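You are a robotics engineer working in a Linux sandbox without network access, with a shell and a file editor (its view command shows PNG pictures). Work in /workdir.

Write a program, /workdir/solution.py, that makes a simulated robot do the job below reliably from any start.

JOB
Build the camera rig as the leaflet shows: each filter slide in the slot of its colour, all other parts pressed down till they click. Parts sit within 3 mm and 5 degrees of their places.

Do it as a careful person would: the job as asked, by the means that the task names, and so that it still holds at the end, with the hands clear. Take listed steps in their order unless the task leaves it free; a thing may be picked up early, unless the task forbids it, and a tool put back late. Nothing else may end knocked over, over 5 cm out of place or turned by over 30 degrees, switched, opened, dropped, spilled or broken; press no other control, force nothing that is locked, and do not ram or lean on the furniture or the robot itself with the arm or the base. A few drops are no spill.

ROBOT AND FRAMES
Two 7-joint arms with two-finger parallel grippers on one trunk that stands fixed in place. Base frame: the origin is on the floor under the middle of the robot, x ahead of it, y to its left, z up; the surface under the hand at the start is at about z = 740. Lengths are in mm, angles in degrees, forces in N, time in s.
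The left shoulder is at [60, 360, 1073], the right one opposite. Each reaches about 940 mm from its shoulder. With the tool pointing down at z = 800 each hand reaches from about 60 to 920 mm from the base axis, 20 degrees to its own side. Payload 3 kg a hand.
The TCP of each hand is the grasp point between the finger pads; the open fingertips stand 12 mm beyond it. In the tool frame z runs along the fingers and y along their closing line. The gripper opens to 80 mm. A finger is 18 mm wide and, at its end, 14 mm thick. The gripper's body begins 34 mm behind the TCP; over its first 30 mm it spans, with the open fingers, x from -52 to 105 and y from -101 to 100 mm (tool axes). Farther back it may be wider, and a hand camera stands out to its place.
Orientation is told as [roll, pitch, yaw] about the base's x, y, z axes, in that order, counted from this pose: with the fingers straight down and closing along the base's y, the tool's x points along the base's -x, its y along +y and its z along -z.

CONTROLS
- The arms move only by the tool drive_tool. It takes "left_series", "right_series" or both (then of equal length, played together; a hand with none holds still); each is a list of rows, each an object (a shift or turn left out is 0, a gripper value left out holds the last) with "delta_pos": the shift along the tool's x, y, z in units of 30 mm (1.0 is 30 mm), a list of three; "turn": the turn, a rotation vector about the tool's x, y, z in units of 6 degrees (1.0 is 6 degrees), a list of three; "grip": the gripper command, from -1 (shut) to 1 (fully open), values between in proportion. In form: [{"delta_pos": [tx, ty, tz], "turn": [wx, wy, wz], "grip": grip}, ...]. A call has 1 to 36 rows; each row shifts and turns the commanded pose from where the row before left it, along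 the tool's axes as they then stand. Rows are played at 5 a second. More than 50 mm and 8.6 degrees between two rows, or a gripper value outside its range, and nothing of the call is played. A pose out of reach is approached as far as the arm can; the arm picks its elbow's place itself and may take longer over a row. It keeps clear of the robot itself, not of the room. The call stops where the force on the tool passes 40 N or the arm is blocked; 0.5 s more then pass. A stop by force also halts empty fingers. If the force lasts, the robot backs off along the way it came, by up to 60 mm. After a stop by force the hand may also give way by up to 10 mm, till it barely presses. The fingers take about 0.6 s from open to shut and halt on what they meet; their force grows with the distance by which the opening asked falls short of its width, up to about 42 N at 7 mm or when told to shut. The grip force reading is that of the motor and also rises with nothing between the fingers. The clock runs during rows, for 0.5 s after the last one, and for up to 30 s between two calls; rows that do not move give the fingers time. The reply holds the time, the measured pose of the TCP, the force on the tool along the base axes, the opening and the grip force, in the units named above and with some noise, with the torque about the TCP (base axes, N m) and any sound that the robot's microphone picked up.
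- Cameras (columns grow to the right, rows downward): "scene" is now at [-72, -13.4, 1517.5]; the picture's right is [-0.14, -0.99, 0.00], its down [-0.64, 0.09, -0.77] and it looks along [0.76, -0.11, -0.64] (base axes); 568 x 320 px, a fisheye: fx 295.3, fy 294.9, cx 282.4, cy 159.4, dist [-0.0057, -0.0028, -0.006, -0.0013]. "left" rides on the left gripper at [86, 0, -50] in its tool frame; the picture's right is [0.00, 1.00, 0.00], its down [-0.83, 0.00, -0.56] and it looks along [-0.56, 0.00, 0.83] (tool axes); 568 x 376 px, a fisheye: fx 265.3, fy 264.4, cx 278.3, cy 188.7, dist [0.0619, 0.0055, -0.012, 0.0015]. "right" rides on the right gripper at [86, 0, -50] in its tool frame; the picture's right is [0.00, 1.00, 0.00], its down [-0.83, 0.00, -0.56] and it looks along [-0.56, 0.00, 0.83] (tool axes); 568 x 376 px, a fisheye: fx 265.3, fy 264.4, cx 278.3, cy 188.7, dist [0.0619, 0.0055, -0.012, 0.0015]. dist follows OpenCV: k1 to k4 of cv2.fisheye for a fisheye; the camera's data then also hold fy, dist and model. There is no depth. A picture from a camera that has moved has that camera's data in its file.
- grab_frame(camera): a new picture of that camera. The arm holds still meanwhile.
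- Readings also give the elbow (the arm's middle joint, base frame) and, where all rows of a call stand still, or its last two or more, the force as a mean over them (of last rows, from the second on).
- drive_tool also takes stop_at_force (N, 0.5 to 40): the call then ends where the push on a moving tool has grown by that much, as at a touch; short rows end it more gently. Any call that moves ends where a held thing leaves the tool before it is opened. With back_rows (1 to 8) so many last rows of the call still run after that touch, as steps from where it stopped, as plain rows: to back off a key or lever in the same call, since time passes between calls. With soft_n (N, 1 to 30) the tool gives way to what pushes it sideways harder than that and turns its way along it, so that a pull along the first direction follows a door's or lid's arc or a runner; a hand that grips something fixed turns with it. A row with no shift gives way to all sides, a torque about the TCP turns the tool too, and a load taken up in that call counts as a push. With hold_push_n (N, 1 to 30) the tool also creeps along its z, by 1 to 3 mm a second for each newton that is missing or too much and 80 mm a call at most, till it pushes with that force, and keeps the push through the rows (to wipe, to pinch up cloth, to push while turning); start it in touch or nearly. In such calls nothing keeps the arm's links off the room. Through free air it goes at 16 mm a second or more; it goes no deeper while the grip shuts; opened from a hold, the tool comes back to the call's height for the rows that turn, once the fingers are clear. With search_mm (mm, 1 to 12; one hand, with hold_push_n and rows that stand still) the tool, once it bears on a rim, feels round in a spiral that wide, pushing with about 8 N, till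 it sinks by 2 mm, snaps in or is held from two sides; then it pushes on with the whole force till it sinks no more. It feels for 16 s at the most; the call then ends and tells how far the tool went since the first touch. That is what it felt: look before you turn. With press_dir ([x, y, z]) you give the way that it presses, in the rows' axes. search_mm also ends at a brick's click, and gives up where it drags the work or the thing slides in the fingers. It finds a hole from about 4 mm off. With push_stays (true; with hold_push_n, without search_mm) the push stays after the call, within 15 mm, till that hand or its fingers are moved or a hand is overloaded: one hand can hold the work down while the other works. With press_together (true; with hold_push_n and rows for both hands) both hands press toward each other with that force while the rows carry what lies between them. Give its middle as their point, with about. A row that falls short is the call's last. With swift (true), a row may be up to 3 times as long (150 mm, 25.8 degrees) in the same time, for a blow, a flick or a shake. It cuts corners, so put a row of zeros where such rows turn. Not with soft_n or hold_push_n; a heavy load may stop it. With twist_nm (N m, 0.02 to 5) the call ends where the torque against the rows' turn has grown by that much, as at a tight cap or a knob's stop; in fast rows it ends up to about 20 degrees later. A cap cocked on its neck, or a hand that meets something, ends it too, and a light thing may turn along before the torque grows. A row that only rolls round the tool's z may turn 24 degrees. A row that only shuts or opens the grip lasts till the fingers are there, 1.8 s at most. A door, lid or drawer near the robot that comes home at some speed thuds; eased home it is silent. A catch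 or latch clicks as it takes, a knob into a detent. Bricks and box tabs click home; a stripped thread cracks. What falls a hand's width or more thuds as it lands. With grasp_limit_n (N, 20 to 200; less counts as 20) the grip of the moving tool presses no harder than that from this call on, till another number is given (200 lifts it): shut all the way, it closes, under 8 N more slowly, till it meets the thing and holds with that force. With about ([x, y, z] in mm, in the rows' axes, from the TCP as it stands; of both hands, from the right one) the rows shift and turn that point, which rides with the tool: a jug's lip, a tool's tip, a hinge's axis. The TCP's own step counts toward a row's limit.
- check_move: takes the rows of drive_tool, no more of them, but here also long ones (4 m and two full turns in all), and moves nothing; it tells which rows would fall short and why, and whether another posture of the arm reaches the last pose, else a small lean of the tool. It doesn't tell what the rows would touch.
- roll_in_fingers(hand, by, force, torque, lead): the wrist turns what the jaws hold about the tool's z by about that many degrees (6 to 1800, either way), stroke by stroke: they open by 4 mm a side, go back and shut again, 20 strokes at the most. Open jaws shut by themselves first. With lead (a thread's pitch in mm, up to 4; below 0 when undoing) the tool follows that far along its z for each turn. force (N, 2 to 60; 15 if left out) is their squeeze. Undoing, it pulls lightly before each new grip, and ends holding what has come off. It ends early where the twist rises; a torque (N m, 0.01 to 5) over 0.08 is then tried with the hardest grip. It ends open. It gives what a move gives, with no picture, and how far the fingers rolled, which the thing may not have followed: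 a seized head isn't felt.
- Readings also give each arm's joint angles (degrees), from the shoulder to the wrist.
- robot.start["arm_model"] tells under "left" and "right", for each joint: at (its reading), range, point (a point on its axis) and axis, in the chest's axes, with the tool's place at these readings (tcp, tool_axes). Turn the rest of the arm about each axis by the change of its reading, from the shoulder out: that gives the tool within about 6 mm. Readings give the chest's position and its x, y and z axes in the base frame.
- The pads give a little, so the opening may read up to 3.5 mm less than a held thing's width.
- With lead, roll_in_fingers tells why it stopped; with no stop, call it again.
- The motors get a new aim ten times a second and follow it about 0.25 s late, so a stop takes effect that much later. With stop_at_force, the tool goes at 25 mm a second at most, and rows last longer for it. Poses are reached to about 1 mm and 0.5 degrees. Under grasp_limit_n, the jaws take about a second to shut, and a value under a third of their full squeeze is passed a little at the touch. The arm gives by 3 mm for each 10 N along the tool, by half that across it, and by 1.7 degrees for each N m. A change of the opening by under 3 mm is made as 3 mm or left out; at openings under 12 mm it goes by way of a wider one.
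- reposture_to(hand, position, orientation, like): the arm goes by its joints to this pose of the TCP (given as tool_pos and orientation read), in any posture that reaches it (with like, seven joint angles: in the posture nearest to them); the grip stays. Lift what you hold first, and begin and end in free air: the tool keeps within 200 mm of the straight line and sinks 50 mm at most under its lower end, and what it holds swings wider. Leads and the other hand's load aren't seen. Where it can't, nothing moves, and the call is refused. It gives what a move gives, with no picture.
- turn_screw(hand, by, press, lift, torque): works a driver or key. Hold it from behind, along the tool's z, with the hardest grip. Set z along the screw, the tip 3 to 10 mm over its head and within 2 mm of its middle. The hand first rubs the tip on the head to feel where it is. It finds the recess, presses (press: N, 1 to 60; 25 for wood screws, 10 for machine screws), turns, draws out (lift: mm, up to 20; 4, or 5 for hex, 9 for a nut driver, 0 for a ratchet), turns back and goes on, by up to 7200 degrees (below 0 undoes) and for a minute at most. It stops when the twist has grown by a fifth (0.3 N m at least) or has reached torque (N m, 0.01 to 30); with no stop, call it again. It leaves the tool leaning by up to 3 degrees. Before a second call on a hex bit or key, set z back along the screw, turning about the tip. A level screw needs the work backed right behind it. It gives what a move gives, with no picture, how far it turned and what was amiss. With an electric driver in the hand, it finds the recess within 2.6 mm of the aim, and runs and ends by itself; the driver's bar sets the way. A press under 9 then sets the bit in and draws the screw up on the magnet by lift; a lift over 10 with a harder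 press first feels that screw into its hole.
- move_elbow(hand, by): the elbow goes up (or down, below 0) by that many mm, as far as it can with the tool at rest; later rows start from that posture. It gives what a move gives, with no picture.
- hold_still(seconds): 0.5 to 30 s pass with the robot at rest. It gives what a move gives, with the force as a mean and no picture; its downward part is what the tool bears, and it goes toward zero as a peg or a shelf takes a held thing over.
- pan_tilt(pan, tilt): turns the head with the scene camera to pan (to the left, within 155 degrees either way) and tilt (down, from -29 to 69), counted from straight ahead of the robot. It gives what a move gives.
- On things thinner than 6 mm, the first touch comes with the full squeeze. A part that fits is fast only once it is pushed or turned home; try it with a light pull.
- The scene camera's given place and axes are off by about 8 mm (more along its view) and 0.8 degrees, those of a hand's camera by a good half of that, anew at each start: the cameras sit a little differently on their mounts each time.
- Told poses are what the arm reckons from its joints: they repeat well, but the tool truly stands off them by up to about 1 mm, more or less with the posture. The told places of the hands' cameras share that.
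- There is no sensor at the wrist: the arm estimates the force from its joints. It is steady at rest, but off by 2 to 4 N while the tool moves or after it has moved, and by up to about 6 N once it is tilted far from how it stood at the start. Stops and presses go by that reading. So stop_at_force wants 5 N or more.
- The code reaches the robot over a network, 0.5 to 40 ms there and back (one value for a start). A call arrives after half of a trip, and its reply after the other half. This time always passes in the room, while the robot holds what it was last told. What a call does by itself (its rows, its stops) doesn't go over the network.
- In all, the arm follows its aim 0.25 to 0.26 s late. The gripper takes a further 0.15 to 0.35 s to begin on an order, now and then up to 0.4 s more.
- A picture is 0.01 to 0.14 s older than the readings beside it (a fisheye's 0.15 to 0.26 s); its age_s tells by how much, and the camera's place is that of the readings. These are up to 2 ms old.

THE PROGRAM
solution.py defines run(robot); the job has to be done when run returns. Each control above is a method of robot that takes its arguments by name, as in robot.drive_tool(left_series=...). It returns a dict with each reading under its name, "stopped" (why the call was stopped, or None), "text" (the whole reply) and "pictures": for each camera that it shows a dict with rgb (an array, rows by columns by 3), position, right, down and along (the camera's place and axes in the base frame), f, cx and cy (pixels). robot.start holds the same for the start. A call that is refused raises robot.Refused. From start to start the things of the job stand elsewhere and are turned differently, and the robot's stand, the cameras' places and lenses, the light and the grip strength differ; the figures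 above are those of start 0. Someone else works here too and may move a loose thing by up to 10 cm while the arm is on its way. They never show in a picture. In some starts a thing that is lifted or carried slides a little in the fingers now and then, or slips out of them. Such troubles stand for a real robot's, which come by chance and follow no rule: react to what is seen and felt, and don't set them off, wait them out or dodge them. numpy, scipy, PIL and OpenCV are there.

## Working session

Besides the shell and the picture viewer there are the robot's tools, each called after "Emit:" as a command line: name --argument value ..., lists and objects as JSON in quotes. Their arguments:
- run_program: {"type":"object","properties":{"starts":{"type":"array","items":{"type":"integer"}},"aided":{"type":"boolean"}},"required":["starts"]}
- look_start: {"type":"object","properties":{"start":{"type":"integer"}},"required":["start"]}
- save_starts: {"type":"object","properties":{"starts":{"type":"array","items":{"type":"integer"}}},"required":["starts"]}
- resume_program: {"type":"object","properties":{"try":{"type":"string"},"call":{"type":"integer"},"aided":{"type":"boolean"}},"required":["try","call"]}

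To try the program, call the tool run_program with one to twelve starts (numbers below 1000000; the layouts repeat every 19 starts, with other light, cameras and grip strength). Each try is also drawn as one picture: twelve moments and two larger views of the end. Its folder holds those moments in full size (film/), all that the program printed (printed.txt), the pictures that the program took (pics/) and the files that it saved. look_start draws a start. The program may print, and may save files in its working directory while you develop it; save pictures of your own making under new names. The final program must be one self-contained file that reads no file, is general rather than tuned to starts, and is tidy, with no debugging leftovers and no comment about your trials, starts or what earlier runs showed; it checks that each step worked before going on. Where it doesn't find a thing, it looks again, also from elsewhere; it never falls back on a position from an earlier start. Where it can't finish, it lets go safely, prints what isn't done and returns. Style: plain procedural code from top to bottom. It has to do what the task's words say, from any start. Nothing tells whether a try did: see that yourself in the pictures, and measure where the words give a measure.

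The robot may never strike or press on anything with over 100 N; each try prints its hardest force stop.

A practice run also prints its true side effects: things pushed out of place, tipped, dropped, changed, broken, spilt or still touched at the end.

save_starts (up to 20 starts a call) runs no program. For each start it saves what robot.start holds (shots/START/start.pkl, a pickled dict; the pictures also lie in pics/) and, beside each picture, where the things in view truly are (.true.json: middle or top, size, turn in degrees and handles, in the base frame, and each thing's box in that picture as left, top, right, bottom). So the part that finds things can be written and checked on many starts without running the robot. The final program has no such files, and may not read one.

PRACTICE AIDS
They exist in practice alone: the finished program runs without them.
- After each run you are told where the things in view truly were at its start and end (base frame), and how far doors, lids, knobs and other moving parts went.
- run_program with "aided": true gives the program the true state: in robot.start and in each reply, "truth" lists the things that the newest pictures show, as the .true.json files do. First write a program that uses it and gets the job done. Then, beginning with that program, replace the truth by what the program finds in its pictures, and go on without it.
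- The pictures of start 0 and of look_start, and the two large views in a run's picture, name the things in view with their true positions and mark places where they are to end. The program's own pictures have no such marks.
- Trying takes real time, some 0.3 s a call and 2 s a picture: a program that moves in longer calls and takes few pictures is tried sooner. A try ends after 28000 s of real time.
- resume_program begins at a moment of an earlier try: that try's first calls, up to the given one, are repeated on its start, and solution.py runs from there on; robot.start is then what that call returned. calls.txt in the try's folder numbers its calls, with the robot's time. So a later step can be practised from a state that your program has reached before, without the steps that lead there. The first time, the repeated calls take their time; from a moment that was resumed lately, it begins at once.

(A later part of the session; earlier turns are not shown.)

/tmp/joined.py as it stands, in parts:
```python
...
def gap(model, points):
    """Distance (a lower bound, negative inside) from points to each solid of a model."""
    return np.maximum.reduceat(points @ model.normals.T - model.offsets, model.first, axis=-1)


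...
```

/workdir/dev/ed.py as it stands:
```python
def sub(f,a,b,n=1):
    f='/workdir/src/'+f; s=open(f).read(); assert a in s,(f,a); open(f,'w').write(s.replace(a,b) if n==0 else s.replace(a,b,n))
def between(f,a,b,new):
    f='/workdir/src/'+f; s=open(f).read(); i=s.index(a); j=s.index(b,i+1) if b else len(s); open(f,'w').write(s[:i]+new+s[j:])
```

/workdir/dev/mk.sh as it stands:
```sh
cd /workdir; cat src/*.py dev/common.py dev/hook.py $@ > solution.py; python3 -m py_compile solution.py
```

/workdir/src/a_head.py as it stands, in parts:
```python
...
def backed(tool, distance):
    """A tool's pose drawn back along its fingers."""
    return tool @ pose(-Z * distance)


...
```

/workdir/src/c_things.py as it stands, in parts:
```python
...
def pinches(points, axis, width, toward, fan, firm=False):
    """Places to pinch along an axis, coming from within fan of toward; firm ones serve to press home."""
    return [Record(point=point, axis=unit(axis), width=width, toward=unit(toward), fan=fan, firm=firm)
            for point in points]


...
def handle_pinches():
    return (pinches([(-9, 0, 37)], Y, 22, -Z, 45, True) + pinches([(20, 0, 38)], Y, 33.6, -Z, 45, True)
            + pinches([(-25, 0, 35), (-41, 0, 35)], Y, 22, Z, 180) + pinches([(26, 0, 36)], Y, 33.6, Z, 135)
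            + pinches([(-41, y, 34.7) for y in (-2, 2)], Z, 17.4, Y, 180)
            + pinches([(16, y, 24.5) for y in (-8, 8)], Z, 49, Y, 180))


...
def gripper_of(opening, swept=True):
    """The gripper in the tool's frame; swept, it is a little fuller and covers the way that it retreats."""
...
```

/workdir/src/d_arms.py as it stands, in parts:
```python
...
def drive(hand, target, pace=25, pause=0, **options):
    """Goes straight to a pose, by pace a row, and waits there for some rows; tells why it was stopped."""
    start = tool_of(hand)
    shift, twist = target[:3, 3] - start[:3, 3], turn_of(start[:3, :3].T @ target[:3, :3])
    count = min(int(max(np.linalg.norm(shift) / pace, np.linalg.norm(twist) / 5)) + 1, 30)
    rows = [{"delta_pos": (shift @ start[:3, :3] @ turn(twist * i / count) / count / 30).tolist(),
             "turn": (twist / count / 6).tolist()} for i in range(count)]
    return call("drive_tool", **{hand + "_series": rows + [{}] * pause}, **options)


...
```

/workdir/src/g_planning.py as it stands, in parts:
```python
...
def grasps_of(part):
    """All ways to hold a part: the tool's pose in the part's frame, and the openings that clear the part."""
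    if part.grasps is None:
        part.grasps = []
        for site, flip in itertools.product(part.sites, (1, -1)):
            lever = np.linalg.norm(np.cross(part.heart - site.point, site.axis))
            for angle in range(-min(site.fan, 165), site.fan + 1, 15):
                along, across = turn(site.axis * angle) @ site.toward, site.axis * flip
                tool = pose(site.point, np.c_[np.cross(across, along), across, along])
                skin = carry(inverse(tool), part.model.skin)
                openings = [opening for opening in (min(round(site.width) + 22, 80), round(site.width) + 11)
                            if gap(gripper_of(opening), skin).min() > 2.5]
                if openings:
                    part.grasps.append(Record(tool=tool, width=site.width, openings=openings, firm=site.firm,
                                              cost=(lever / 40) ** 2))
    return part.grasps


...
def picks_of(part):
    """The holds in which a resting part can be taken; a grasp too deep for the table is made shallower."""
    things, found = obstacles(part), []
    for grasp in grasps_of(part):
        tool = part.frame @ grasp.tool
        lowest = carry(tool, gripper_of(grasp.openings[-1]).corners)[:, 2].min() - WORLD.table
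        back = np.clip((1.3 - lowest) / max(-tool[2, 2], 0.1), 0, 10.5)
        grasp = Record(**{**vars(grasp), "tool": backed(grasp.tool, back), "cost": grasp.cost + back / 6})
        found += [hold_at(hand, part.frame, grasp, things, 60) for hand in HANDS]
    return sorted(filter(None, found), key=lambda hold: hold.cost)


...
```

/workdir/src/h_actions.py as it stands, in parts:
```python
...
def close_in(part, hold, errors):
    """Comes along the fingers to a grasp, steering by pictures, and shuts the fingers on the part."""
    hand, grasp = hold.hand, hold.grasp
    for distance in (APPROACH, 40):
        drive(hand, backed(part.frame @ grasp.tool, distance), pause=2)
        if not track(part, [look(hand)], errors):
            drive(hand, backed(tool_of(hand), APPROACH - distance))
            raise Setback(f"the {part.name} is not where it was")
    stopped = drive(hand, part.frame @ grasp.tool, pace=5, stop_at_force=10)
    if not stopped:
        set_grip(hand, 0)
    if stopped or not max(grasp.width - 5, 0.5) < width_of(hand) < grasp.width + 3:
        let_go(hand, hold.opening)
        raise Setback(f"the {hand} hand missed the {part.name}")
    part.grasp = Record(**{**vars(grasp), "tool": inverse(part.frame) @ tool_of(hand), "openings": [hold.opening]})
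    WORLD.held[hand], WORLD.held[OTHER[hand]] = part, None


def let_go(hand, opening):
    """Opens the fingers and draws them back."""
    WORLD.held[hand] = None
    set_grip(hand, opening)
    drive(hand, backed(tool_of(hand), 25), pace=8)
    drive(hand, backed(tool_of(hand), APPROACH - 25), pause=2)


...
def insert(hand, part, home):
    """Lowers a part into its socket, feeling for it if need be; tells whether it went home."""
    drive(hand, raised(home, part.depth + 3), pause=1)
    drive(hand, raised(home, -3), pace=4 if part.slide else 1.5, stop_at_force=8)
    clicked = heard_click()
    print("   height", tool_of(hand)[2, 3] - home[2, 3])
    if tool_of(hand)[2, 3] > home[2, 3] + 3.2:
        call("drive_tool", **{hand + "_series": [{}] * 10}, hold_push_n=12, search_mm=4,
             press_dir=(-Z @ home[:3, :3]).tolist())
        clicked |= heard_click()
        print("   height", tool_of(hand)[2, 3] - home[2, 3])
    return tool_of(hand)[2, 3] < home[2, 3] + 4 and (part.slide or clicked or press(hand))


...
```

```bash
cd /workdir && sed -n '11,250p' runs/013_start1/log.txt | grep -v "grip pos.*g 0 | $" | sed 's/drive_tool//; s/(right hand)//; s/(left hand)//; s/the force on the tool changed by as much as was asked/touch/' | cut -c1-220 | head -170
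```

```text
   #58 find camera True 1 places [591.4 220.7 768. ] err [0.4 0.7 0. ] tilt 90
   route camera 19 cost 10.5 left [66.  0. 39.] o74 c2.5 -> right [-15.   0.  58.] o78 c1.7 tilt 0
   #63 track l camera 0.57/0.59 d [ 0.6 -0.1  0.6] [-0.   0.1 -0. ] err [1.  0.7 0.7] tilt 90
   #65 track l camera 0.44/0.45 d [-0.5 -0.   0.2] [-0.1  0.   0.1] err [0.5 0.6 0.9] tilt 90
   #66 t120 left  {'stop_at_force': 10}  pos [555.3 240.  769.8] F [-0.2 -0.7  0.9] w 74.1 g 0 | 
   #67 t122 left  {} grip pos [555.2 239.9 769.8] F [-1.7 -0.5  1.5] w 51.7 g 31 | 
   #70 track l camera 0.45/0.54 d [ 0.5 -0.4  2.1] [-1.6 -3.7 -0.6] err [0.9 0.4 3. ] tilt 90
   route camera 1 cost 8.3 left [67.  2. 39.] o74 c0.0 -> right [-15.   0.  58.] o78 c1.9 tilt 15
   #76 track l camera 0.41/0.43 d [0.1 0.1 0.1] [ 0.   0.1 -0. ] err [0.3 2.  2.1] tilt 51
   #81 track r camera 0.48/0.50 d [ 0.8 -3.4 -1.1] [ 3.3 -2.1  2.1] err [ 1.  -1.5  1. ] tilt 51
   #83 track r camera 0.43/0.43 d [-0.3 -0.6 -0. ] [0.1 0.4 0.6] err [ 0.8 -1.9  0.9] tilt 51
   #84 t146 right  {'stop_at_force': 10}  pos [460.4 141.9 934.7] F [-1.2 -1.4 -0.9] w 79.9 g 0 | 
   #85 t147 right  {} grip pos [460.6 141.9 934.8] F [-1.3 -1.1 -0.2] w 56.1 g 31 | 
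   #93 track r camera 0.42/0.42 d [-1.   0.1 -0.5] [ 0.2 -0.   0.3] err [ 0.4 -1.7  0.8] tilt 51
   route camera 1 cost 2.3 right [-15.   1.  59.] o78 c0.0 -> right [-15.   1.  59.] o78 c2.3 tilt 15
   #104 track lr stand 0.40/0.40 d [ 0.1 -0.1 -0.4] [-0.  -0.  -0.2] err [-0.3  0.5  0.4] tilt 0
   #104 track lr camera 0.45/0.45 d [-0.2 -0.4 -0.6] [-0.6 -0.2  0.4] err [-0.1  0.8  1.4] tilt 1
   calib stand err [-0.2  0.4  0.4] tilt 0 camera err [-0.1  0.7  1.4] tilt 1 [ 0.1  0.2 -0.2 -0.   0.  -0. ] [-0.1 -0.   0.   0.  -0.  -0. ]
   #107 track lr stand 0.37/0.37 d [-0.   0.3 -0. ] [ 0.  -0.   0.1] err [-0.2  0.7  0.4] tilt 0
   #107 track lr camera 0.45/0.42 d [ 0.1  0.1 -0.1] [-0.  -0.1 -0. ] err [-0.1  0.2  1.8] tilt 1
   calib stand err [-0.2  0.6  0.3] tilt 0 camera err [-0.2  0.1  1.9] tilt 1 [ 0.2  0.1 -0.2  0.   0.  -0. ] [-0.2 -0.   0.   0.  -0.   0. ]
   #109 t178 right  {'stop_at_force': 8}  pos [599.9 -58.8 844.7] F [-0.9  0.  -3.3] w 56.0 g 31 | stopped in row 8 : touch
   height 3.7144068082144486
   #110 t196 right  {'hold_push_n': 12, 'search_mm': 4}  pos [599.2 -58.6 845.4] F [-0.9  7.6  1.8] w 56.0 g 30 | the right tool went since the first touch: [-0.6, 0.0, 1.0]
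   height 4.41440680821438
the camera did not go home
   route camera 1 cost 1.6 right [-16.   1.  59.] o78 c0.0 -> right [-16.   1.  59.] o78 c1.6 tilt 16
   #119 track lr stand 0.40/0.40 d [ 0.1 -0.4 -0.1] [ 0. -0. -0.] err [-0.1  0.2  0.3] tilt 0
   #119 track lr camera 0.45/0.45 d [ 1.   0.  -1.4] [-0.3 -0.3 -0.3] err [0.5 0.1 1.5] tilt 1
   calib stand err [-0.1  0.2  0.2] tilt 0 camera err [0.5 0.  1.5] tilt 1 [ 0.   0.1 -0.2  0.   0.   0. ] [-0.1  0.1 -0.   0.  -0.   0. ]
   #122 track lr stand 0.37/0.37 d [0.  0.3 0.3] [ 0.  0. -0.] err [-0.1  0.5  0.6] tilt 0
   #122 track lr camera 0.44/0.45 d [-0.1  0.2 -0. ] [ 0.7  0.1 -0.1] err [0.4 0.4 1.4] tilt 1
   calib stand err [-0.1  0.5  0.6] tilt 0 camera err [0.5 0.3 1.2] tilt 1 [ 0.1  0.1 -0.2  0.   0.   0. ] [-0.2  0.   0.2 -0.  -0.  -0. ]
   #124 t214 right  {'stop_at_force': 8}  pos [599.4 -57.9 846.1] F [-1.3  0.6 -4.8] w 56.0 g 30 | stopped in row 6 : touch
   height 3.3499695442134225
   #125 t231 right  {'hold_push_n': 12, 'search_mm': 4}  pos [599.5 -58.4 845.6] F [ 1.2  3.5 -1.4] w 56.1 g 31 | the right tool went since the first touch: [-0.3, 0.1, 0.2]
   height 2.8499695442134225
   #126 t232 right  {}  pos [599.5 -58.4 845.6] F [ 0.3  3.2 -0.1] w 56.1 g 31 | 
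   #127 t233 right  {}  pos [599.6 -58.4 845.6] F [-1.3  2.7  4.1] w 56.1 g 31 | 
   #128 t234 right  {}  pos [599.7 -58.4 845.5] F [-2.8  1.9  8.4] w 56.1 g 31 | 
   #129 t236 right  {}  pos [599.7 -58.4 845.5] F [-1.2  3.4 11.7] w 56.1 g 31 | 
   #130 t237 right  {}  pos [599.7 -58.3 845.4] F [-3.5  0.6 16.4] w 56.1 g 31 | 
   #131 t238 right  {}  pos [599.7 -58.4 845.4] F [-1.8  2.1 19.5] w 56.1 g 31 | 
   #132 t239 right  {}  pos [599.6 -58.4 844.3] F [-2.   3.4 21.2] w 56.1 g 31 | heard: snap
   #133 t240 right  {}  pos [599.6 -58.4 844.3] F [-0.1  4.6  1.7] w 56.1 g 31 | 
   #138 track lr stand 0.49/0.49 d [0.1 0.1 0.2] [-0.  -0.   0.1] err [-0.   0.6  0.8] tilt 0
   #138 track lr camera 0.36/0.36 d [-0.1 -0.3 -0.4] [-0.6 -0.5  0.5] err [-0.   0.6  0.9] tilt 0
   calib stand err [-0.   0.5  0.8] tilt 0 camera err [0.  0.4 1.1] tilt 0 [ 0.1  0.3 -0.2 -0.   0.  -0. ] [-0.1 -0.1  0.3 -0.  -0.   0. ]
off camera [1.6 0.3] [-10.3  -0.2  43.5   1. ]
   #146 find battery True 1 places [817.  343.4 757.8] err [ 0.   0.4 -0.2] tilt 90
   route battery 13 cost 9.2 left [ 0.  0. 14.] o63 c2.4 -> right [ 5.  0. 56.] o74 c1.2 tilt 0
   #151 track l battery 0.81/0.82 d [ 0.4  0.7 -0.2] [-0.   0.1 -0. ] err [ 0.4  1.1 -0.4] tilt 90
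   #153 track l battery 0.81/0.82 d [ 0.2 -0.1  0.8] [ 0.  0. -0.] err [0.6 1.  0.3] tilt 90
   #154 t269 left  {'stop_at_force': 10}  pos [800.7 333.2 759.2] F [ 0.4 -0.6 -0.5] w 62.6 g 0 | 
   #155 t270 left  {} grip pos [800.4 333.3 759.1] F [ 0.4 -0.4 -0.7] w 51.9 g 31 | 
   #158 track l battery 0.76/0.65 d [-0.1  1.   0.5] [ 0.2 -0.  -0.1] err [1.1 1.3 1.1] tilt 90
   route battery 1 cost 6.9 left [-0. -0. 14.] o63 c0.0 -> right [ 5.  0. 56.] o74 c1.2 tilt 0
   #164 track l battery 0.79/0.80 d [ 0.3 -0.2 -0.1] [0.  0.1 0.1] err [ 1.1 -0.8  0.8] tilt 37
   #168 track r battery 0.64/0.64 d [-0.7 -0.6 -0.4] [-0.1  0.1  0.1] err [ 0.3 -0.6  0.5] tilt 37
   #170 track r battery 0.40/0.40 d [-0.2  0.3  0.3] [ 0.2  0.1 -0.1] err [ 0.1 -0.2  0.8] tilt 37
   #171 t292 right  {'stop_at_force': 10}  pos [569.4 106.1 927.5] F [ 0.3 -1.1 -1. ] w 74.1 g 0 | 
   #172 t294 right  {} grip pos [569.5 106.2 927.3] F [ 0.1 -1.  -1.1] w 51.9 g 31 | 
   #177 track r battery 0.50/0.51 d [-0.5  0.8  0. ] [-0.7 -0.3  0.4] err [-0.5  0.7  1.1] tilt 37
   route battery 1 cost 1.2 right [ 6.  0. 57.] o74 c0.0 -> right [ 6.  0. 57.] o74 c1.2 tilt 1
   #188 track lr stand 0.40/0.41 d [-0.3  0.2 -0. ] [ 0.   0.1 -0.1] err [-0.4  0.6  0.8] tilt 0
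   #188 track lr battery 0.53/0.54 d [ 0.4 -0.2  0.2] [ 0.3  0.7 -0.1] err [-0.4 -0.5  0.8] tilt 1
   calib stand err [-0.4  0.7  0.8] tilt 0 battery err [-0.3 -0.5  0.8] tilt 1 [-0.1 -0.1  0.1 -0.   0.   0. ] [-0.1  0.  -0.1 -0.   0.   0. ]
   #191 track lr stand 0.36/0.37 d [0.1 0.1 0.2] [-0.   0.  -0.1] err [-0.4  0.7  0.9] tilt 0
   #191 track lr battery 0.30/0.30 d [ 0.2 -0.1 -0. ] [-0.1 -0.4 -0. ] err [ 0.1 -0.3  1.2] tilt 1
   calib stand err [-0.3  0.8  0.9] tilt 0 battery err [ 0.1 -0.2  1. ] tilt 1 [-0.   0.   0.1 -0.   0.   0. ] [-0.  -0.   0.1  0.  -0.   0. ]
   #193 t321 right  {'stop_at_force': 8}  pos [677.8 -83.5 839.3] F [-2.1 -0.9 -4.5] w 51.9 g 31 | stopped in row 9 : touch
   height 7.366288818230032
   #194 t332 right  {'hold_push_n': 12, 'search_mm': 4}  pos [678.7 -83.4 833.1] F [-2.4 -1.7 -0.9] w 51.9 g 31 | the right tool went since the first touch: [0.8, 0.1, -4.9] heard: snap stopped in row 10 : it sank and be
   height 1.1662888182301003
   #199 track lr stand 0.41/0.41 d [-0.2 -0.   0.4] [-0.   0.   0.2] err [-0.6  0.7  1.3] tilt 0
   #199 track lr battery 0.64/0.65 d [-0.2  0.4 -0.8] [ 0.2 -0.1 -0.1] err [-1.1 -0.1  0.6] tilt 1
   calib stand err [-0.5  0.8  1.3] tilt 0 battery err [-1.1 -0.   0.5] tilt 1 [-0.1  0.   0.  -0.   0.   0. ] [-0.1 -0.1  0.   0.  -0.   0. ]
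off battery [0.2 0.9] [-102.    -0.2   35.1    1. ]
   #209 find matte box True 1 places [ 591.4 -237.4  767.6] err [-0.6  0.6  0.6] tilt 90
   route matte box 51 cost 11.8 right [ 35. -56.  35.] o24 c4.0 -> left [ 9. 14. 88.] o77 c2.4 tilt 0
   #214 track r matte box 0.49/0.49 d [-0.6 -0.1  0. ] [0.2 0.1 0.2] err [-1.2  0.5  0.7] tilt 90
   #216 track r matte box 0.47/0.47 d [0.1 0.2 0. ] [-0.1  0.1 -0.1] err [-1.1  0.7  0.7] tilt 90
   #217 t367 right  {'stop_at_force': 10}  pos [ 534.9 -230.2  793.9] F [-0.4  0.6  0.3] w 23.7 g 0 | 
   #218 t368 right  {} grip pos [ 534.8 -230.2  794. ] F [-1.8  0.5  1.3] w 2.2 g 31 | 
   #221 track r matte box 0.48/0.48 d [-0.7  0.4  0.4] [-0.1 -0.1  0.2] err [-0.9  0.8  0.6] tilt 90
   route matte box 1 cost 7.8 right [ 35. -55.  36.] o24 c0.0 -> left [ 9. 14. 88.] o77 c2.4 tilt 0
   #226 track r matte box 0.36/0.35 d [ 0.1 -0.1 -0.2] [ 0.  -0.1 -0.3] err [-0.7 -0.2 -0.1] tilt 49
   #230 track l matte box 0.41/0.41 d [ 0.7  0.3 -0.3] [-0.4 -0.5  0.3] err [ 0.   0.2 -0.4] tilt 49
   #232 track l matte box 0.41/0.41 d [0.2 0.3 0.1] [ 0.2  0.2 -0.1] err [ 0.3  0.3 -0.2] tilt 49
   #233 t389 left  {'stop_at_force': 10}  pos [525.1 236.7 895. ] F [-1.1  0.7  0.5] w 76.9 g 0 | 
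   #234 t391 left  {} grip pos [525.  236.8 895. ] F [-1.   0.4  0.6] w 54.7 g 31 | 
   #240 track l matte box 0.41/0.41 d [-0.2  0.4  0.2] [-0.   0.1 -0.2] err [-0.2 -0.   1. ] tilt 49
   route matte box 1 cost 2.8 left [ 9. 13. 87.] o77 c0.0 -> left [ 9. 13. 87.] o77 c2.8 tilt 0
reposture_to was refused: it found no way there; nothing moved
   route matte box 1 cost 2.5 left [ 9. 13. 87.] o77 c0.0 -> left [ 9. 13. 87.] o77 c2.5 tilt 0
   #259 track lr stand 0.40/0.40 d [ 1.  -0.4 -0.1] [0.  0.  0.2] err [0.4 0.3 1.2] tilt 0
   #259 track lr matte box 0.37/0.37 d [-0.3  0.3 -0.1] [ 0.1  0.3 -0.2] err [-0.4 -0.3  1.2] tilt 0
   calib stand err [0.3 0.4 1.2] tilt 0 matte box err [-0.5 -0.4  1. ] tilt 0 [-0.2 -0.2  0.1 -0.  -0.   0. ] [-0.3  0.3  0.1 -0.   0.   0. ]
   #262 track lr stand 0.33/0.34 d [ 0.1 -0.5  0.4] [-0.   0.1  0. ] err [ 0.4 -0.1  1.6] tilt 0
   #262 track lr matte box 0.33/0.33 d [-0.  -0.4 -0.2] [-0.2  0.1 -0.1] err [-0.2 -0.3  0.6] tilt 0
   calib stand err [0.3 0.  1.6] tilt 0 matte box err [-0.1 -0.1  0.4] tilt 0 [-0.1 -0.2  0.3  0.  -0.   0. ] [-0.1  0.4 -0.1 -0.  -0.  -0. ]
   #264 t442 left  {'stop_at_force': 8}  pos [457.6 -26.7 864.3] F [-0.8  0.2  0.6] w 54.7 g 31 | stopped in row 8 : touch
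   height 0.11242058857965276
   #265 t444 left  {}  pos [457.6 -26.7 864.3] F [-0.8 -0.1  0.4] w 54.7 g 31 | 
   #266 t445 left  {}  pos [457.6 -26.8 864.2] F [-1.5  0.8  4.4] w 54.7 g 31 | 
   #267 t446 left  {}  pos [457.7 -26.7 864.2] F [-2.9  2.5  8.6] w 54.7 g 31 | 
   #268 t447 left  {}  pos [457.7 -26.7 864.2] F [-3.7  2.3 11.2] w 54.7 g 31 | 
   #269 t448 left  {}  pos [457.4 -26.6 864.1] F [-2.8  1.3 14.4] w 54.7 g 31 | 
   #270 t449 left  {}  pos [457.3 -27.  863.9] F [-3.5  1.9 18.1] w 54.7 g 31 | 
   #271 t450 left  {}  pos [457.4 -26.4 862.7] F [-4.7  3.3 21.1] w 54.7 g 31 | heard: snap
   #272 t452 left  {}  pos [457.4 -26.4 862.7] F [-1.   0.9 -0.6] w 54.7 g 30 | 
   #277 track lr stand 0.40/0.40 d [ 0.2  0.1 -0.2] [ 0. -0. -0.] err [0.6 0.1 1.4] tilt 0
   #277 track lr matte box 0.41/0.41 d [-0.5  0.6 -0.2] [ 0.5  0.6 -0.1] err [-0.8 -0.4 -0.7] tilt 0
   calib stand err [0.5 0.2 1.4] tilt 0 matte box err [-0.9 -0.3 -0.5] tilt 0 [-0.  -0.1  0.2  0.  -0.   0. ] [-0.1  0.3  0.  -0.   0.  -0. ]
off matte box [1.7 0.6] [112.9   0.2  33.6   1. ]
   #286 find blue slide True 1 places [ 617.8 -377.1  794.6] err [-0.2  0.9  0.6] tilt 0
   route blue slide 18 cost 5.0 right [ 0.  0. 92.] o49 c1.9 -> right [ 0.  0. 92.] o49 c3.1 tilt 0
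   #290 track r blue slide 0.78/0.78 d [-0.3 -0.2 -0. ] [ 0.   0.  -0.1] err [-0.5  0.7  0.5] tilt 0
   #292 track r blue slide 0.74/0.74 d [-0.   0.2 -0.1] [ 0.1  0.  -0. ] err [-0.6  0.8  0.5] tilt 0
   #293 t481 right  {'stop_at_force': 10}  pos [ 616.6 -376.9  837.8] F [-1.6  0.2  0. ] w 49.0 g 0 | 
   #294 t482 right  {} grip pos [ 616.7 -377.1  837.8] F [-2.  -0.1 -0.8] w 27.4 g 31 | 
   #297 track r blue slide 0.60/0.61 d [-1.1  0.4  0.4] [-0.3  0.1  0.3] err [-0.4  1.2  1. ] tilt 0
   route blue slide 1 cost 3.2 right [-0. -0. 92.] o49 c0.0 -> right [-0. -0. 92.] o49 c3.2 tilt 0
   #308 track lr stand 0.43/0.43 d [-0.4  0.3 -0.3] [-0.  -0.1  0.1] err [0.2 0.4 1.1] tilt 0
   #308 track lr blue slide 0.39/0.40 d [-0.1 -0.  -0.5] [ 0.1 -0.2 -0.2] err [-0.4 -0.3  0.8] tilt 0
   calib stand err [0.2 0.4 1.1] tilt 0 blue slide err [-0.3 -0.3  0.7] tilt 0 [ 0.   0.1  0.1 -0.   0.  -0. ] [-0.1 -0.1  0.1 -0.  -0.   0. ]
   #311 track lr stand 0.45/0.45 d [-0.2 -0.1 -0.3] [-0.  -0.1  0.1] err [0.1 0.3 0.8] tilt 0
   #311 track lr blue slide 0.40/0.40 d [-0.3  0.  -0. ] [ 0.  -0.   0.1] err [-0.9 -0.8 -0.3] tilt 0
   calib stand err [0.2 0.2 0.9] tilt 0 blue slide err [-0.8 -0.7 -0.4] tilt 0 [ 0.   0.1  0.1 -0.   0.  -0. ] [-0.1 -0.1  0.1  0.   0.   0. ]
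   #313 t511 right  {'stop_at_force': 8}  pos [460.2 -13.1 879.9] F [-0.7 -1.5  1.3] w 27.4 g 31 | stopped in row 21 : touch
   height -0.1371498368449693
   #318 track lr stand 0.44/0.44 d [-0.4  0.2 -0. ] [-0. -0.  0.] err [-0.2  0.4  0.9] tilt 0
   #318 track lr blue slide 0.65/0.69 d [-0.2  0.3  0.5] [ 0.3  0.8 -0. ] err [-0.8 -0.3  0.6] tilt 0
   calib stand err [-0.1  0.4  0.9] tilt 0 blue slide err [-0.7 -0.2  0.7] tilt 0 [-0.   0.   0.2 -0.  -0.  -0. ] [-0.1 -0.2  0.1  0.  -0.   0. ]
off blue slide [2.  1.1] [123.4   0.4  47.4   1. ]
   #330 find orange slide True 1 places [ 602.3 -423.1  794.3] err [-0.7 -0.1  0.3] tilt 0
   route orange slide 22 cost 5.1 right [ 0.  0. 92.] o49 c1.9 -> right [ 0.  0. 92.] o49 c3.1 tilt 0
   #334 track r orange slide 0.56/0.49 d [0.3 0.1 0.2] [ 0.  -0.   0.1] err [-0.4 -0.   0.4] tilt 0
   #336 track r orange slide 0.54/0.55 d [0.1 0.4 0.3] [ 0.   0.  -0.1] err [-0.3  0.3  0.7] tilt 0
   #337 t545 right  {'stop_at_force': 10}  pos [ 602.9 -422.8  838.3] F [-1.9 -0.4 -0.3] w 49.0 g 0 | 
   #338 t546 right  {} grip pos [ 602.9 -422.9  838.3] F [-2.  -0.5 -0.3] w 27.4 g 31 | 
   #341 track r orange slide 0.57/0.57 d [-0.5 -0.   0. ] [-0.   0.1  0.1] err [-1.   0.6  0.5] tilt 0
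   route orange slide 1 cost 2.9 right [-0. -1. 93.] o49 c0.0 -> right [-0. -1. 93.] o49 c2.9 tilt 0
   #351 track lr stand 0.40/0.41 d [-0.  -0.2  0.2] [-0. -0.  0.] err [-0.1  0.2  1.1] tilt 0
   #351 track lr orange slide 0.45/0.45 d [ 0.4 -0.   0.2] [-0.  -0.3  0.1] err [-0.7 -0.6  1.7] tilt 0
   calib stand err [0.  0.1 1.1] tilt 0 orange slide err [-0.5 -0.5  1.6] tilt 0 [-0.3  0.1 -0.2 -0.  -0.   0. ] [-0.1 -0.2 -0.1  0.   0.   0. ]
   #354 track lr stand 0.39/0.39 d [-0.1  0.  -0.1] [-0. -0. -0.] err [-0.   0.1  1. ] tilt 0
   #354 track lr orange slide 0.54/0.54 d [-0.3  0.1 -0.2] [0.  0.2 0.1] err [-0.6 -1.   0.7] tilt 0
   calib stand err [0.1 0.  1. ] tilt 0 orange slide err [-0.5 -0.9  0.6] tilt 0 [-0.3  0.2 -0.1 -0.  -0.  -0. ] [-0.1 -0.2  0.   0.  -0.   0. ]
   #356 t574 right  {'stop_at_force': 8}  pos [478.4 -18.3 880.7] F [-1.1 -1.2 -0.5] w 27.4 g 30 | stopped in row 21 : touch
   height 0.5413163911509855
   #361 track lr stand 0.43/0.43 d [-0.1  0.2  0.1] [-0.  -0.   0.1] err [0.  0.3 1.1] tilt 0
   #361 track lr orange slide 0.72/0.75 d [ 0.  -0.1  0.6] [ 0.4  0.8 -0.1] err [-0.5 -0.1  1.5] tilt 0
   calib stand err [0.2 0.2 1.1] tilt 0 orange slide err [-0.4 -0.   1.5] tilt 0 [-0.2  0.3 -0.2 -0.  -0.  -0. ] [-0.1 -0.2  0.1  0.  -0.   0. ]
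off orange slide [1.5 1.2] [103.4  -0.2  48.2   1. ]
   #370 find handle True 1 places [703.6 102.7 756.9] err [-0.4 -0.3  0.9] tilt 90
   route handle 22 cost 10.5 left [16.  8. 24.] o71 c1.6 -> right [-9.  0. 37.] o44 c1.7 tilt 30
   #376 track l handle 0.44/0.43 d [ 0.8  0.1 -0.1] [-0.1  0.   0.6] err [ 0.4 -0.3  0.8] tilt 90
   #378 track l handle 0.44/0.44 d [-0.1  0.3  0. ] [-0.  0.  0.] err [0.3 0.1 0.8] tilt 90
   #379 t606 left  {'stop_at_force': 10}  pos [724.9 106.6 766. ] F [ 1.  -0.2 -0.4] w 70.7 g 0 | 
   #380 t608 left  {} grip pos [724.9 106.8 766.1] F [ 0.5  0.  -0.8] w 48.4 g 31 | 
   #383 track l handle 0.50/0.50 d [0.  0.7 0.2] [ 0.   0.1 -0.2] err [-0.2  0.3  0.8] tilt 90
   route handle 1 cost 8.6 left [16.  7. 25.] o71 c0.0 -> right [-9.  0. 37.] o44 c1.7 tilt 30
   #388 track l handle 0.44/0.43 d [-0. -0. -0.] [-0.1  0.1  0.1] err [-0.5  1.   0.3] tilt 42
   #393 track r handle 0.67/0.71 d [ 0.5 -1.3  0.4] [ 0.5 -0.7  0.6] err [ 0.2 -0.2  0.4] tilt 42
   #395 track r handle 0.59/0.66 d [-1.5  0.4 -0.4] [0.3 2.7 1.1] err [-1.3 -0.7 -0. ] tilt 42
   #396 t628 right  {'stop_at_force': 10}  pos [562.  112.7 921.2] F [-1.  -1.4  1.2] w 44.4 g 0 | 
   #397 t630 right  {} grip pos [562.1 112.9 921.4] F [ 0.3 -0.8 -0.1] w 33.0 g 31 | 
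the right hand missed the handle
   route handle 1 cost 8.8 left [17.  8. 26.] o71 c0.0 -> right [-9.  0. 37.] o44 c1.6 tilt 30
```

```bash
cd /workdir && python3 - <<'E'
exec(open('dev/ed.py').read())
sub('g_planning.py','''                if openings:
''','''                shut = gap(gripper_of(round(site.width) + 4), skin + np.array([[3, 0, -2], [-3, 0, -2]])[:, None])
                if openings and shut.min() > 0.5:
''')
sub('c_things.py','''pinches([(-9, 0, 37)], Y, 22, -Z, 45, True) + pinches([(20, 0, 38)], Y, 33.6, -Z, 45, True)''','''pinches([(-12, 0, 37), (-18, 0, 37)], Y, 22, -Z, 45, True) + pinches([(18, 0, 38)], Y, 33.6, -Z, 45, True)''')
sub('h_actions.py','''        let_go(hand, hold.opening)
        raise''','''        grasp.cost += 1.5
        let_go(hand, hold.opening)
        raise''')
sub('h_actions.py','''home[2, 3] + 4 and (part''','''home[2, 3] + 5.5 and (part''')
sub('g_planning.py','''        grasp = Record(**{**vars(grasp), "tool": backed(grasp.tool, back), "cost": grasp.cost + back / 6})
''','''        if back > 0:
            grasp = Record(**{**vars(grasp), "tool": backed(grasp.tool, back), "cost": grasp.cost + back / 6})
''')
E
sh dev/mk.sh; export OMP_NUM_THREADS=1 OPENBLAS_NUM_THREADS=1; python3 dev/tplan.py 1 2 | cut -c1-200
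```

```text
== 1 stand [576. -51.] 162.0 
   camera        19/ 92 0.8+0.6s cost 10.4 l [66.  0. 39.] tilt  0 o74 c2.3 -> r [-15.   0.  58.] tilt 15 o78 c1.7 gap 11 m 3.3 [560. 120. 891.]
   battery       13/202 0.4+0.7s cost 8.7 l [ 0.  0. 14.] tilt  0 o74 c2.0 -> r [ 5.  0. 56.] tilt  0 o74 c1.1 gap 19 m 2.4 [480. 200. 886.]
   matte box     44/110 1.2+0.4s cost 11.8 r [ 35. -56.  35.] tilt 36 o24 c4.0 -> l [ 9. 14. 88.] tilt 15 o77 c2.5 gap 34 m 1.8 [440. 160. 905.]
   blue slide    18/ 42 0.4+0.2s cost 5.3 r [ 0.  0. 92.] tilt  0 o49 c2.2 -> r [ 0.  0. 92.] tilt  0 o49 c3.1
   orange slide  22/ 42 0.3+0.3s cost 5.3 r [ 0.  0. 92.] tilt  0 o49 c2.2 -> r [ 0.  0. 92.] tilt  0 o49 c3.1
   handle        16/141 0.5+0.8s cost 9.7 l [16.  8. 24.] tilt 10 o71 c1.8 -> r [-18.   0.  37.] tilt 30 o44 c1.8 gap 11 m 2.5 [600. 160. 880.]
   monitor       15/170 0.5+0.7s cost 11.7 r [-35.   8.  42.] tilt 16 o69 c4.8 -> l [10.  0. 58.] tilt 15 o38 c1.0 gap 12 m 2.3 [600. 160. 876.]
== 2 stand [545. -84.] 86.0 
   camera        13/ 92 0.8+0.7s cost 10.7 l [66.  0. 39.] tilt  0 o74 c2.8 -> r [-15.   0.  58.] tilt 15 o78 c1.7 gap 11 m 2.8 [680.  40. 899.]
   battery       11/202 0.4+0.6s cost 8.9 l [ 0.  0. 14.] tilt 15 o74 c2.3 -> r [-5.  0. 56.] tilt  0 o74 c1.0 gap 18 m 2.7 [440. 240. 911.]
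   matte box      0/110 0.7+0.0s NO ROUTE [ 729. -127.  767.]
   blue slide    15/ 42 0.3+0.2s cost 5.3 r [ 0.  0. 92.] tilt  0 o49 c2.1 -> r [ 0.  0. 92.] tilt  0 o49 c3.2
   orange slide  20/ 42 0.3+0.2s cost 5.3 r [ 0.  0. 92.] tilt  0 o49 c2.0 -> r [ 0.  0. 92.] tilt  0 o49 c3.2
   handle        12/141 0.4+0.7s cost 8.9 l [16.  8. 24.] tilt 10 o71 c1.1 -> r [-18.   0.  37.] tilt 30 o44 c1.7 gap 11 m 2.7 [480. 160. 965.]
   monitor        8/170 0.3+0.4s cost 12.0 r [-35.   8.  42.] tilt 16 o69 c4.8 -> l [10.  0. 58.] tilt 15 o38 c1.2 gap 12 m 3.0 [720.  40. 932.]
```

Emit:
run_program --starts '[1,2]' --aided true

```text
start 1: the program ran to its end; ended at 758 s after 500 calls; force stops 0; side effects: none; picture: runs/014_start1/film.png
truly, at the start (base frame, mm): camera table stand middle [576.0, -51.0, 764.0], turned 162.0 degrees; orange filter slide middle [603.0, -423.0, 794.0], turned -108.0 degrees; blue filter slide middle [618.0, -378.0, 794.0], turned -108.0 degrees; box camera middle [591.0, 220.0, 768.0], turned 153.0 degrees; block battery middle [817.0, 343.0, 758.0], turned 33.0 degrees; matte box middle [592.0, -238.0, 767.0], turned -107.0 degrees; carrying handle middle [704.0, 103.0, 756.0], turned 9.0 degrees; field monitor middle [742.0, -414.0, 751.0], turned -109.0 degrees; slotted holder middle [611.0, -401.0, 750.0], turned -108.0 degrees
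truly, at the end (base frame, mm): camera table stand middle [576.0, -51.0, 764.0], turned 162.0 degrees; orange filter slide middle [479.0, -19.0, 836.0], turned -18.0 degrees; blue filter slide middle [460.0, -13.0, 836.0], turned -18.0 degrees; box camera middle [562.0, -46.0, 821.0], turned 162.0 degrees; block battery middle [672.0, -83.0, 811.0], turned -18.0 degrees; matte box middle [461.0, -13.0, 820.0], turned 162.0 degrees; carrying handle middle [595.0, -57.0, 879.0], turned 162.0 degrees; field monitor middle [568.0, -48.0, 934.0], turned 162.0 degrees; slotted holder middle [610.0, -401.0, 750.0], turned -108.0 degrees
truly, parts that move: light switch rocker turns from -7 (shut) to 7 (open) degrees: 7 at the start, 7 to 7 on the way, 7 at the end
off camera [1.5 0.4] [-10.2   0.5  43.4   1. ]
off battery [1. 3.] [-102.    -0.5   35.9    1. ]
the right arm finds no free way
reposture_to was refused: it found no way there; nothing moved
reposture_to was refused: it found no way there; nothing moved
the right arm finds no free way
off matte box [1.6 0.7] [113.    0.   33.8   1. ]
off blue slide [1.6 1. ] [123.1  -0.1  47.2   1. ]
off orange slide [1.8 1.4] [103.8  -0.2  48.3   1. ]
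off handle [1.5 1.5] [-15.5   0.5 114.4   1. ]
off monitor [0.9 0.5] [  8.   -0.2 157.9   1. ]
clock 758.1 calls 500

start 2: the program ran to its end; ended at 313 s after 203 calls; force stops 0; side effects: none; picture: runs/014_start2/film.png
truly, at the start (base frame, mm): camera table stand middle [545.0, -84.0, 764.0], turned 86.0 degrees; orange filter slide middle [575.0, -430.0, 794.0], turned -83.0 degrees; blue filter slide middle [570.0, -382.0, 794.0], turned -83.0 degrees; box camera middle [468.0, 176.0, 768.0], turned 13.0 degrees; block battery middle [827.0, 175.0, 758.0], turned -25.0 degrees; matte box middle [729.0, -127.0, 767.0], turned 112.0 degrees; carrying handle middle [599.0, 190.0, 756.0], turned -85.0 degrees; field monitor middle [815.0, -447.0, 751.0], turned -10.0 degrees; slotted holder middle [572.0, -406.0, 750.0], turned -83.0 degrees
truly, at the end (base frame, mm): camera table stand middle [545.0, -84.0, 764.0], turned 86.0 degrees; orange filter slide middle [575.0, -430.0, 794.0], turned -83.0 degrees; blue filter slide middle [570.0, -382.0, 794.0], turned -83.0 degrees; box camera middle [546.0, -69.0, 821.0], turned 87.0 degrees; block battery middle [538.0, -184.0, 811.0], turned -94.0 degrees; matte box middle [729.0, -127.0, 767.0], turned 112.0 degrees; carrying handle middle [599.0, 190.0, 756.0], turned -85.0 degrees; field monitor middle [815.0, -447.0, 751.0], turned -10.0 degrees; leaflet middle [927.0, -149.0, 873.0], turned -91.0 degrees; slotted holder middle [572.0, -406.0, 750.0], turned -83.0 degrees
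off camera [1.5 0.7] [-9.8 -0.9 43.2  1. ]
off battery [1.  1.9] [-101.6    0.    35.9    1. ]
Traceback (most recent call last):
  File "solution.py", line 1522, in run
    try: _run(robot)
         ~~~~^^^^^^^
  File "solution.py", line 1436, in run
    if not build_in(part):
           ~~~~~~~~^^^^^^
  File "solution.py", line 1417, in build_in
    advance(part)
    ~~~~~~~^^^^^^
  File "solution.py", line 1404, in advance
    pick_up(part, plan.pick)
                  ^^^^^^^^^
AttributeError: 'NoneType' object has no attribute 'pick'

clock 312.7 calls 203
```

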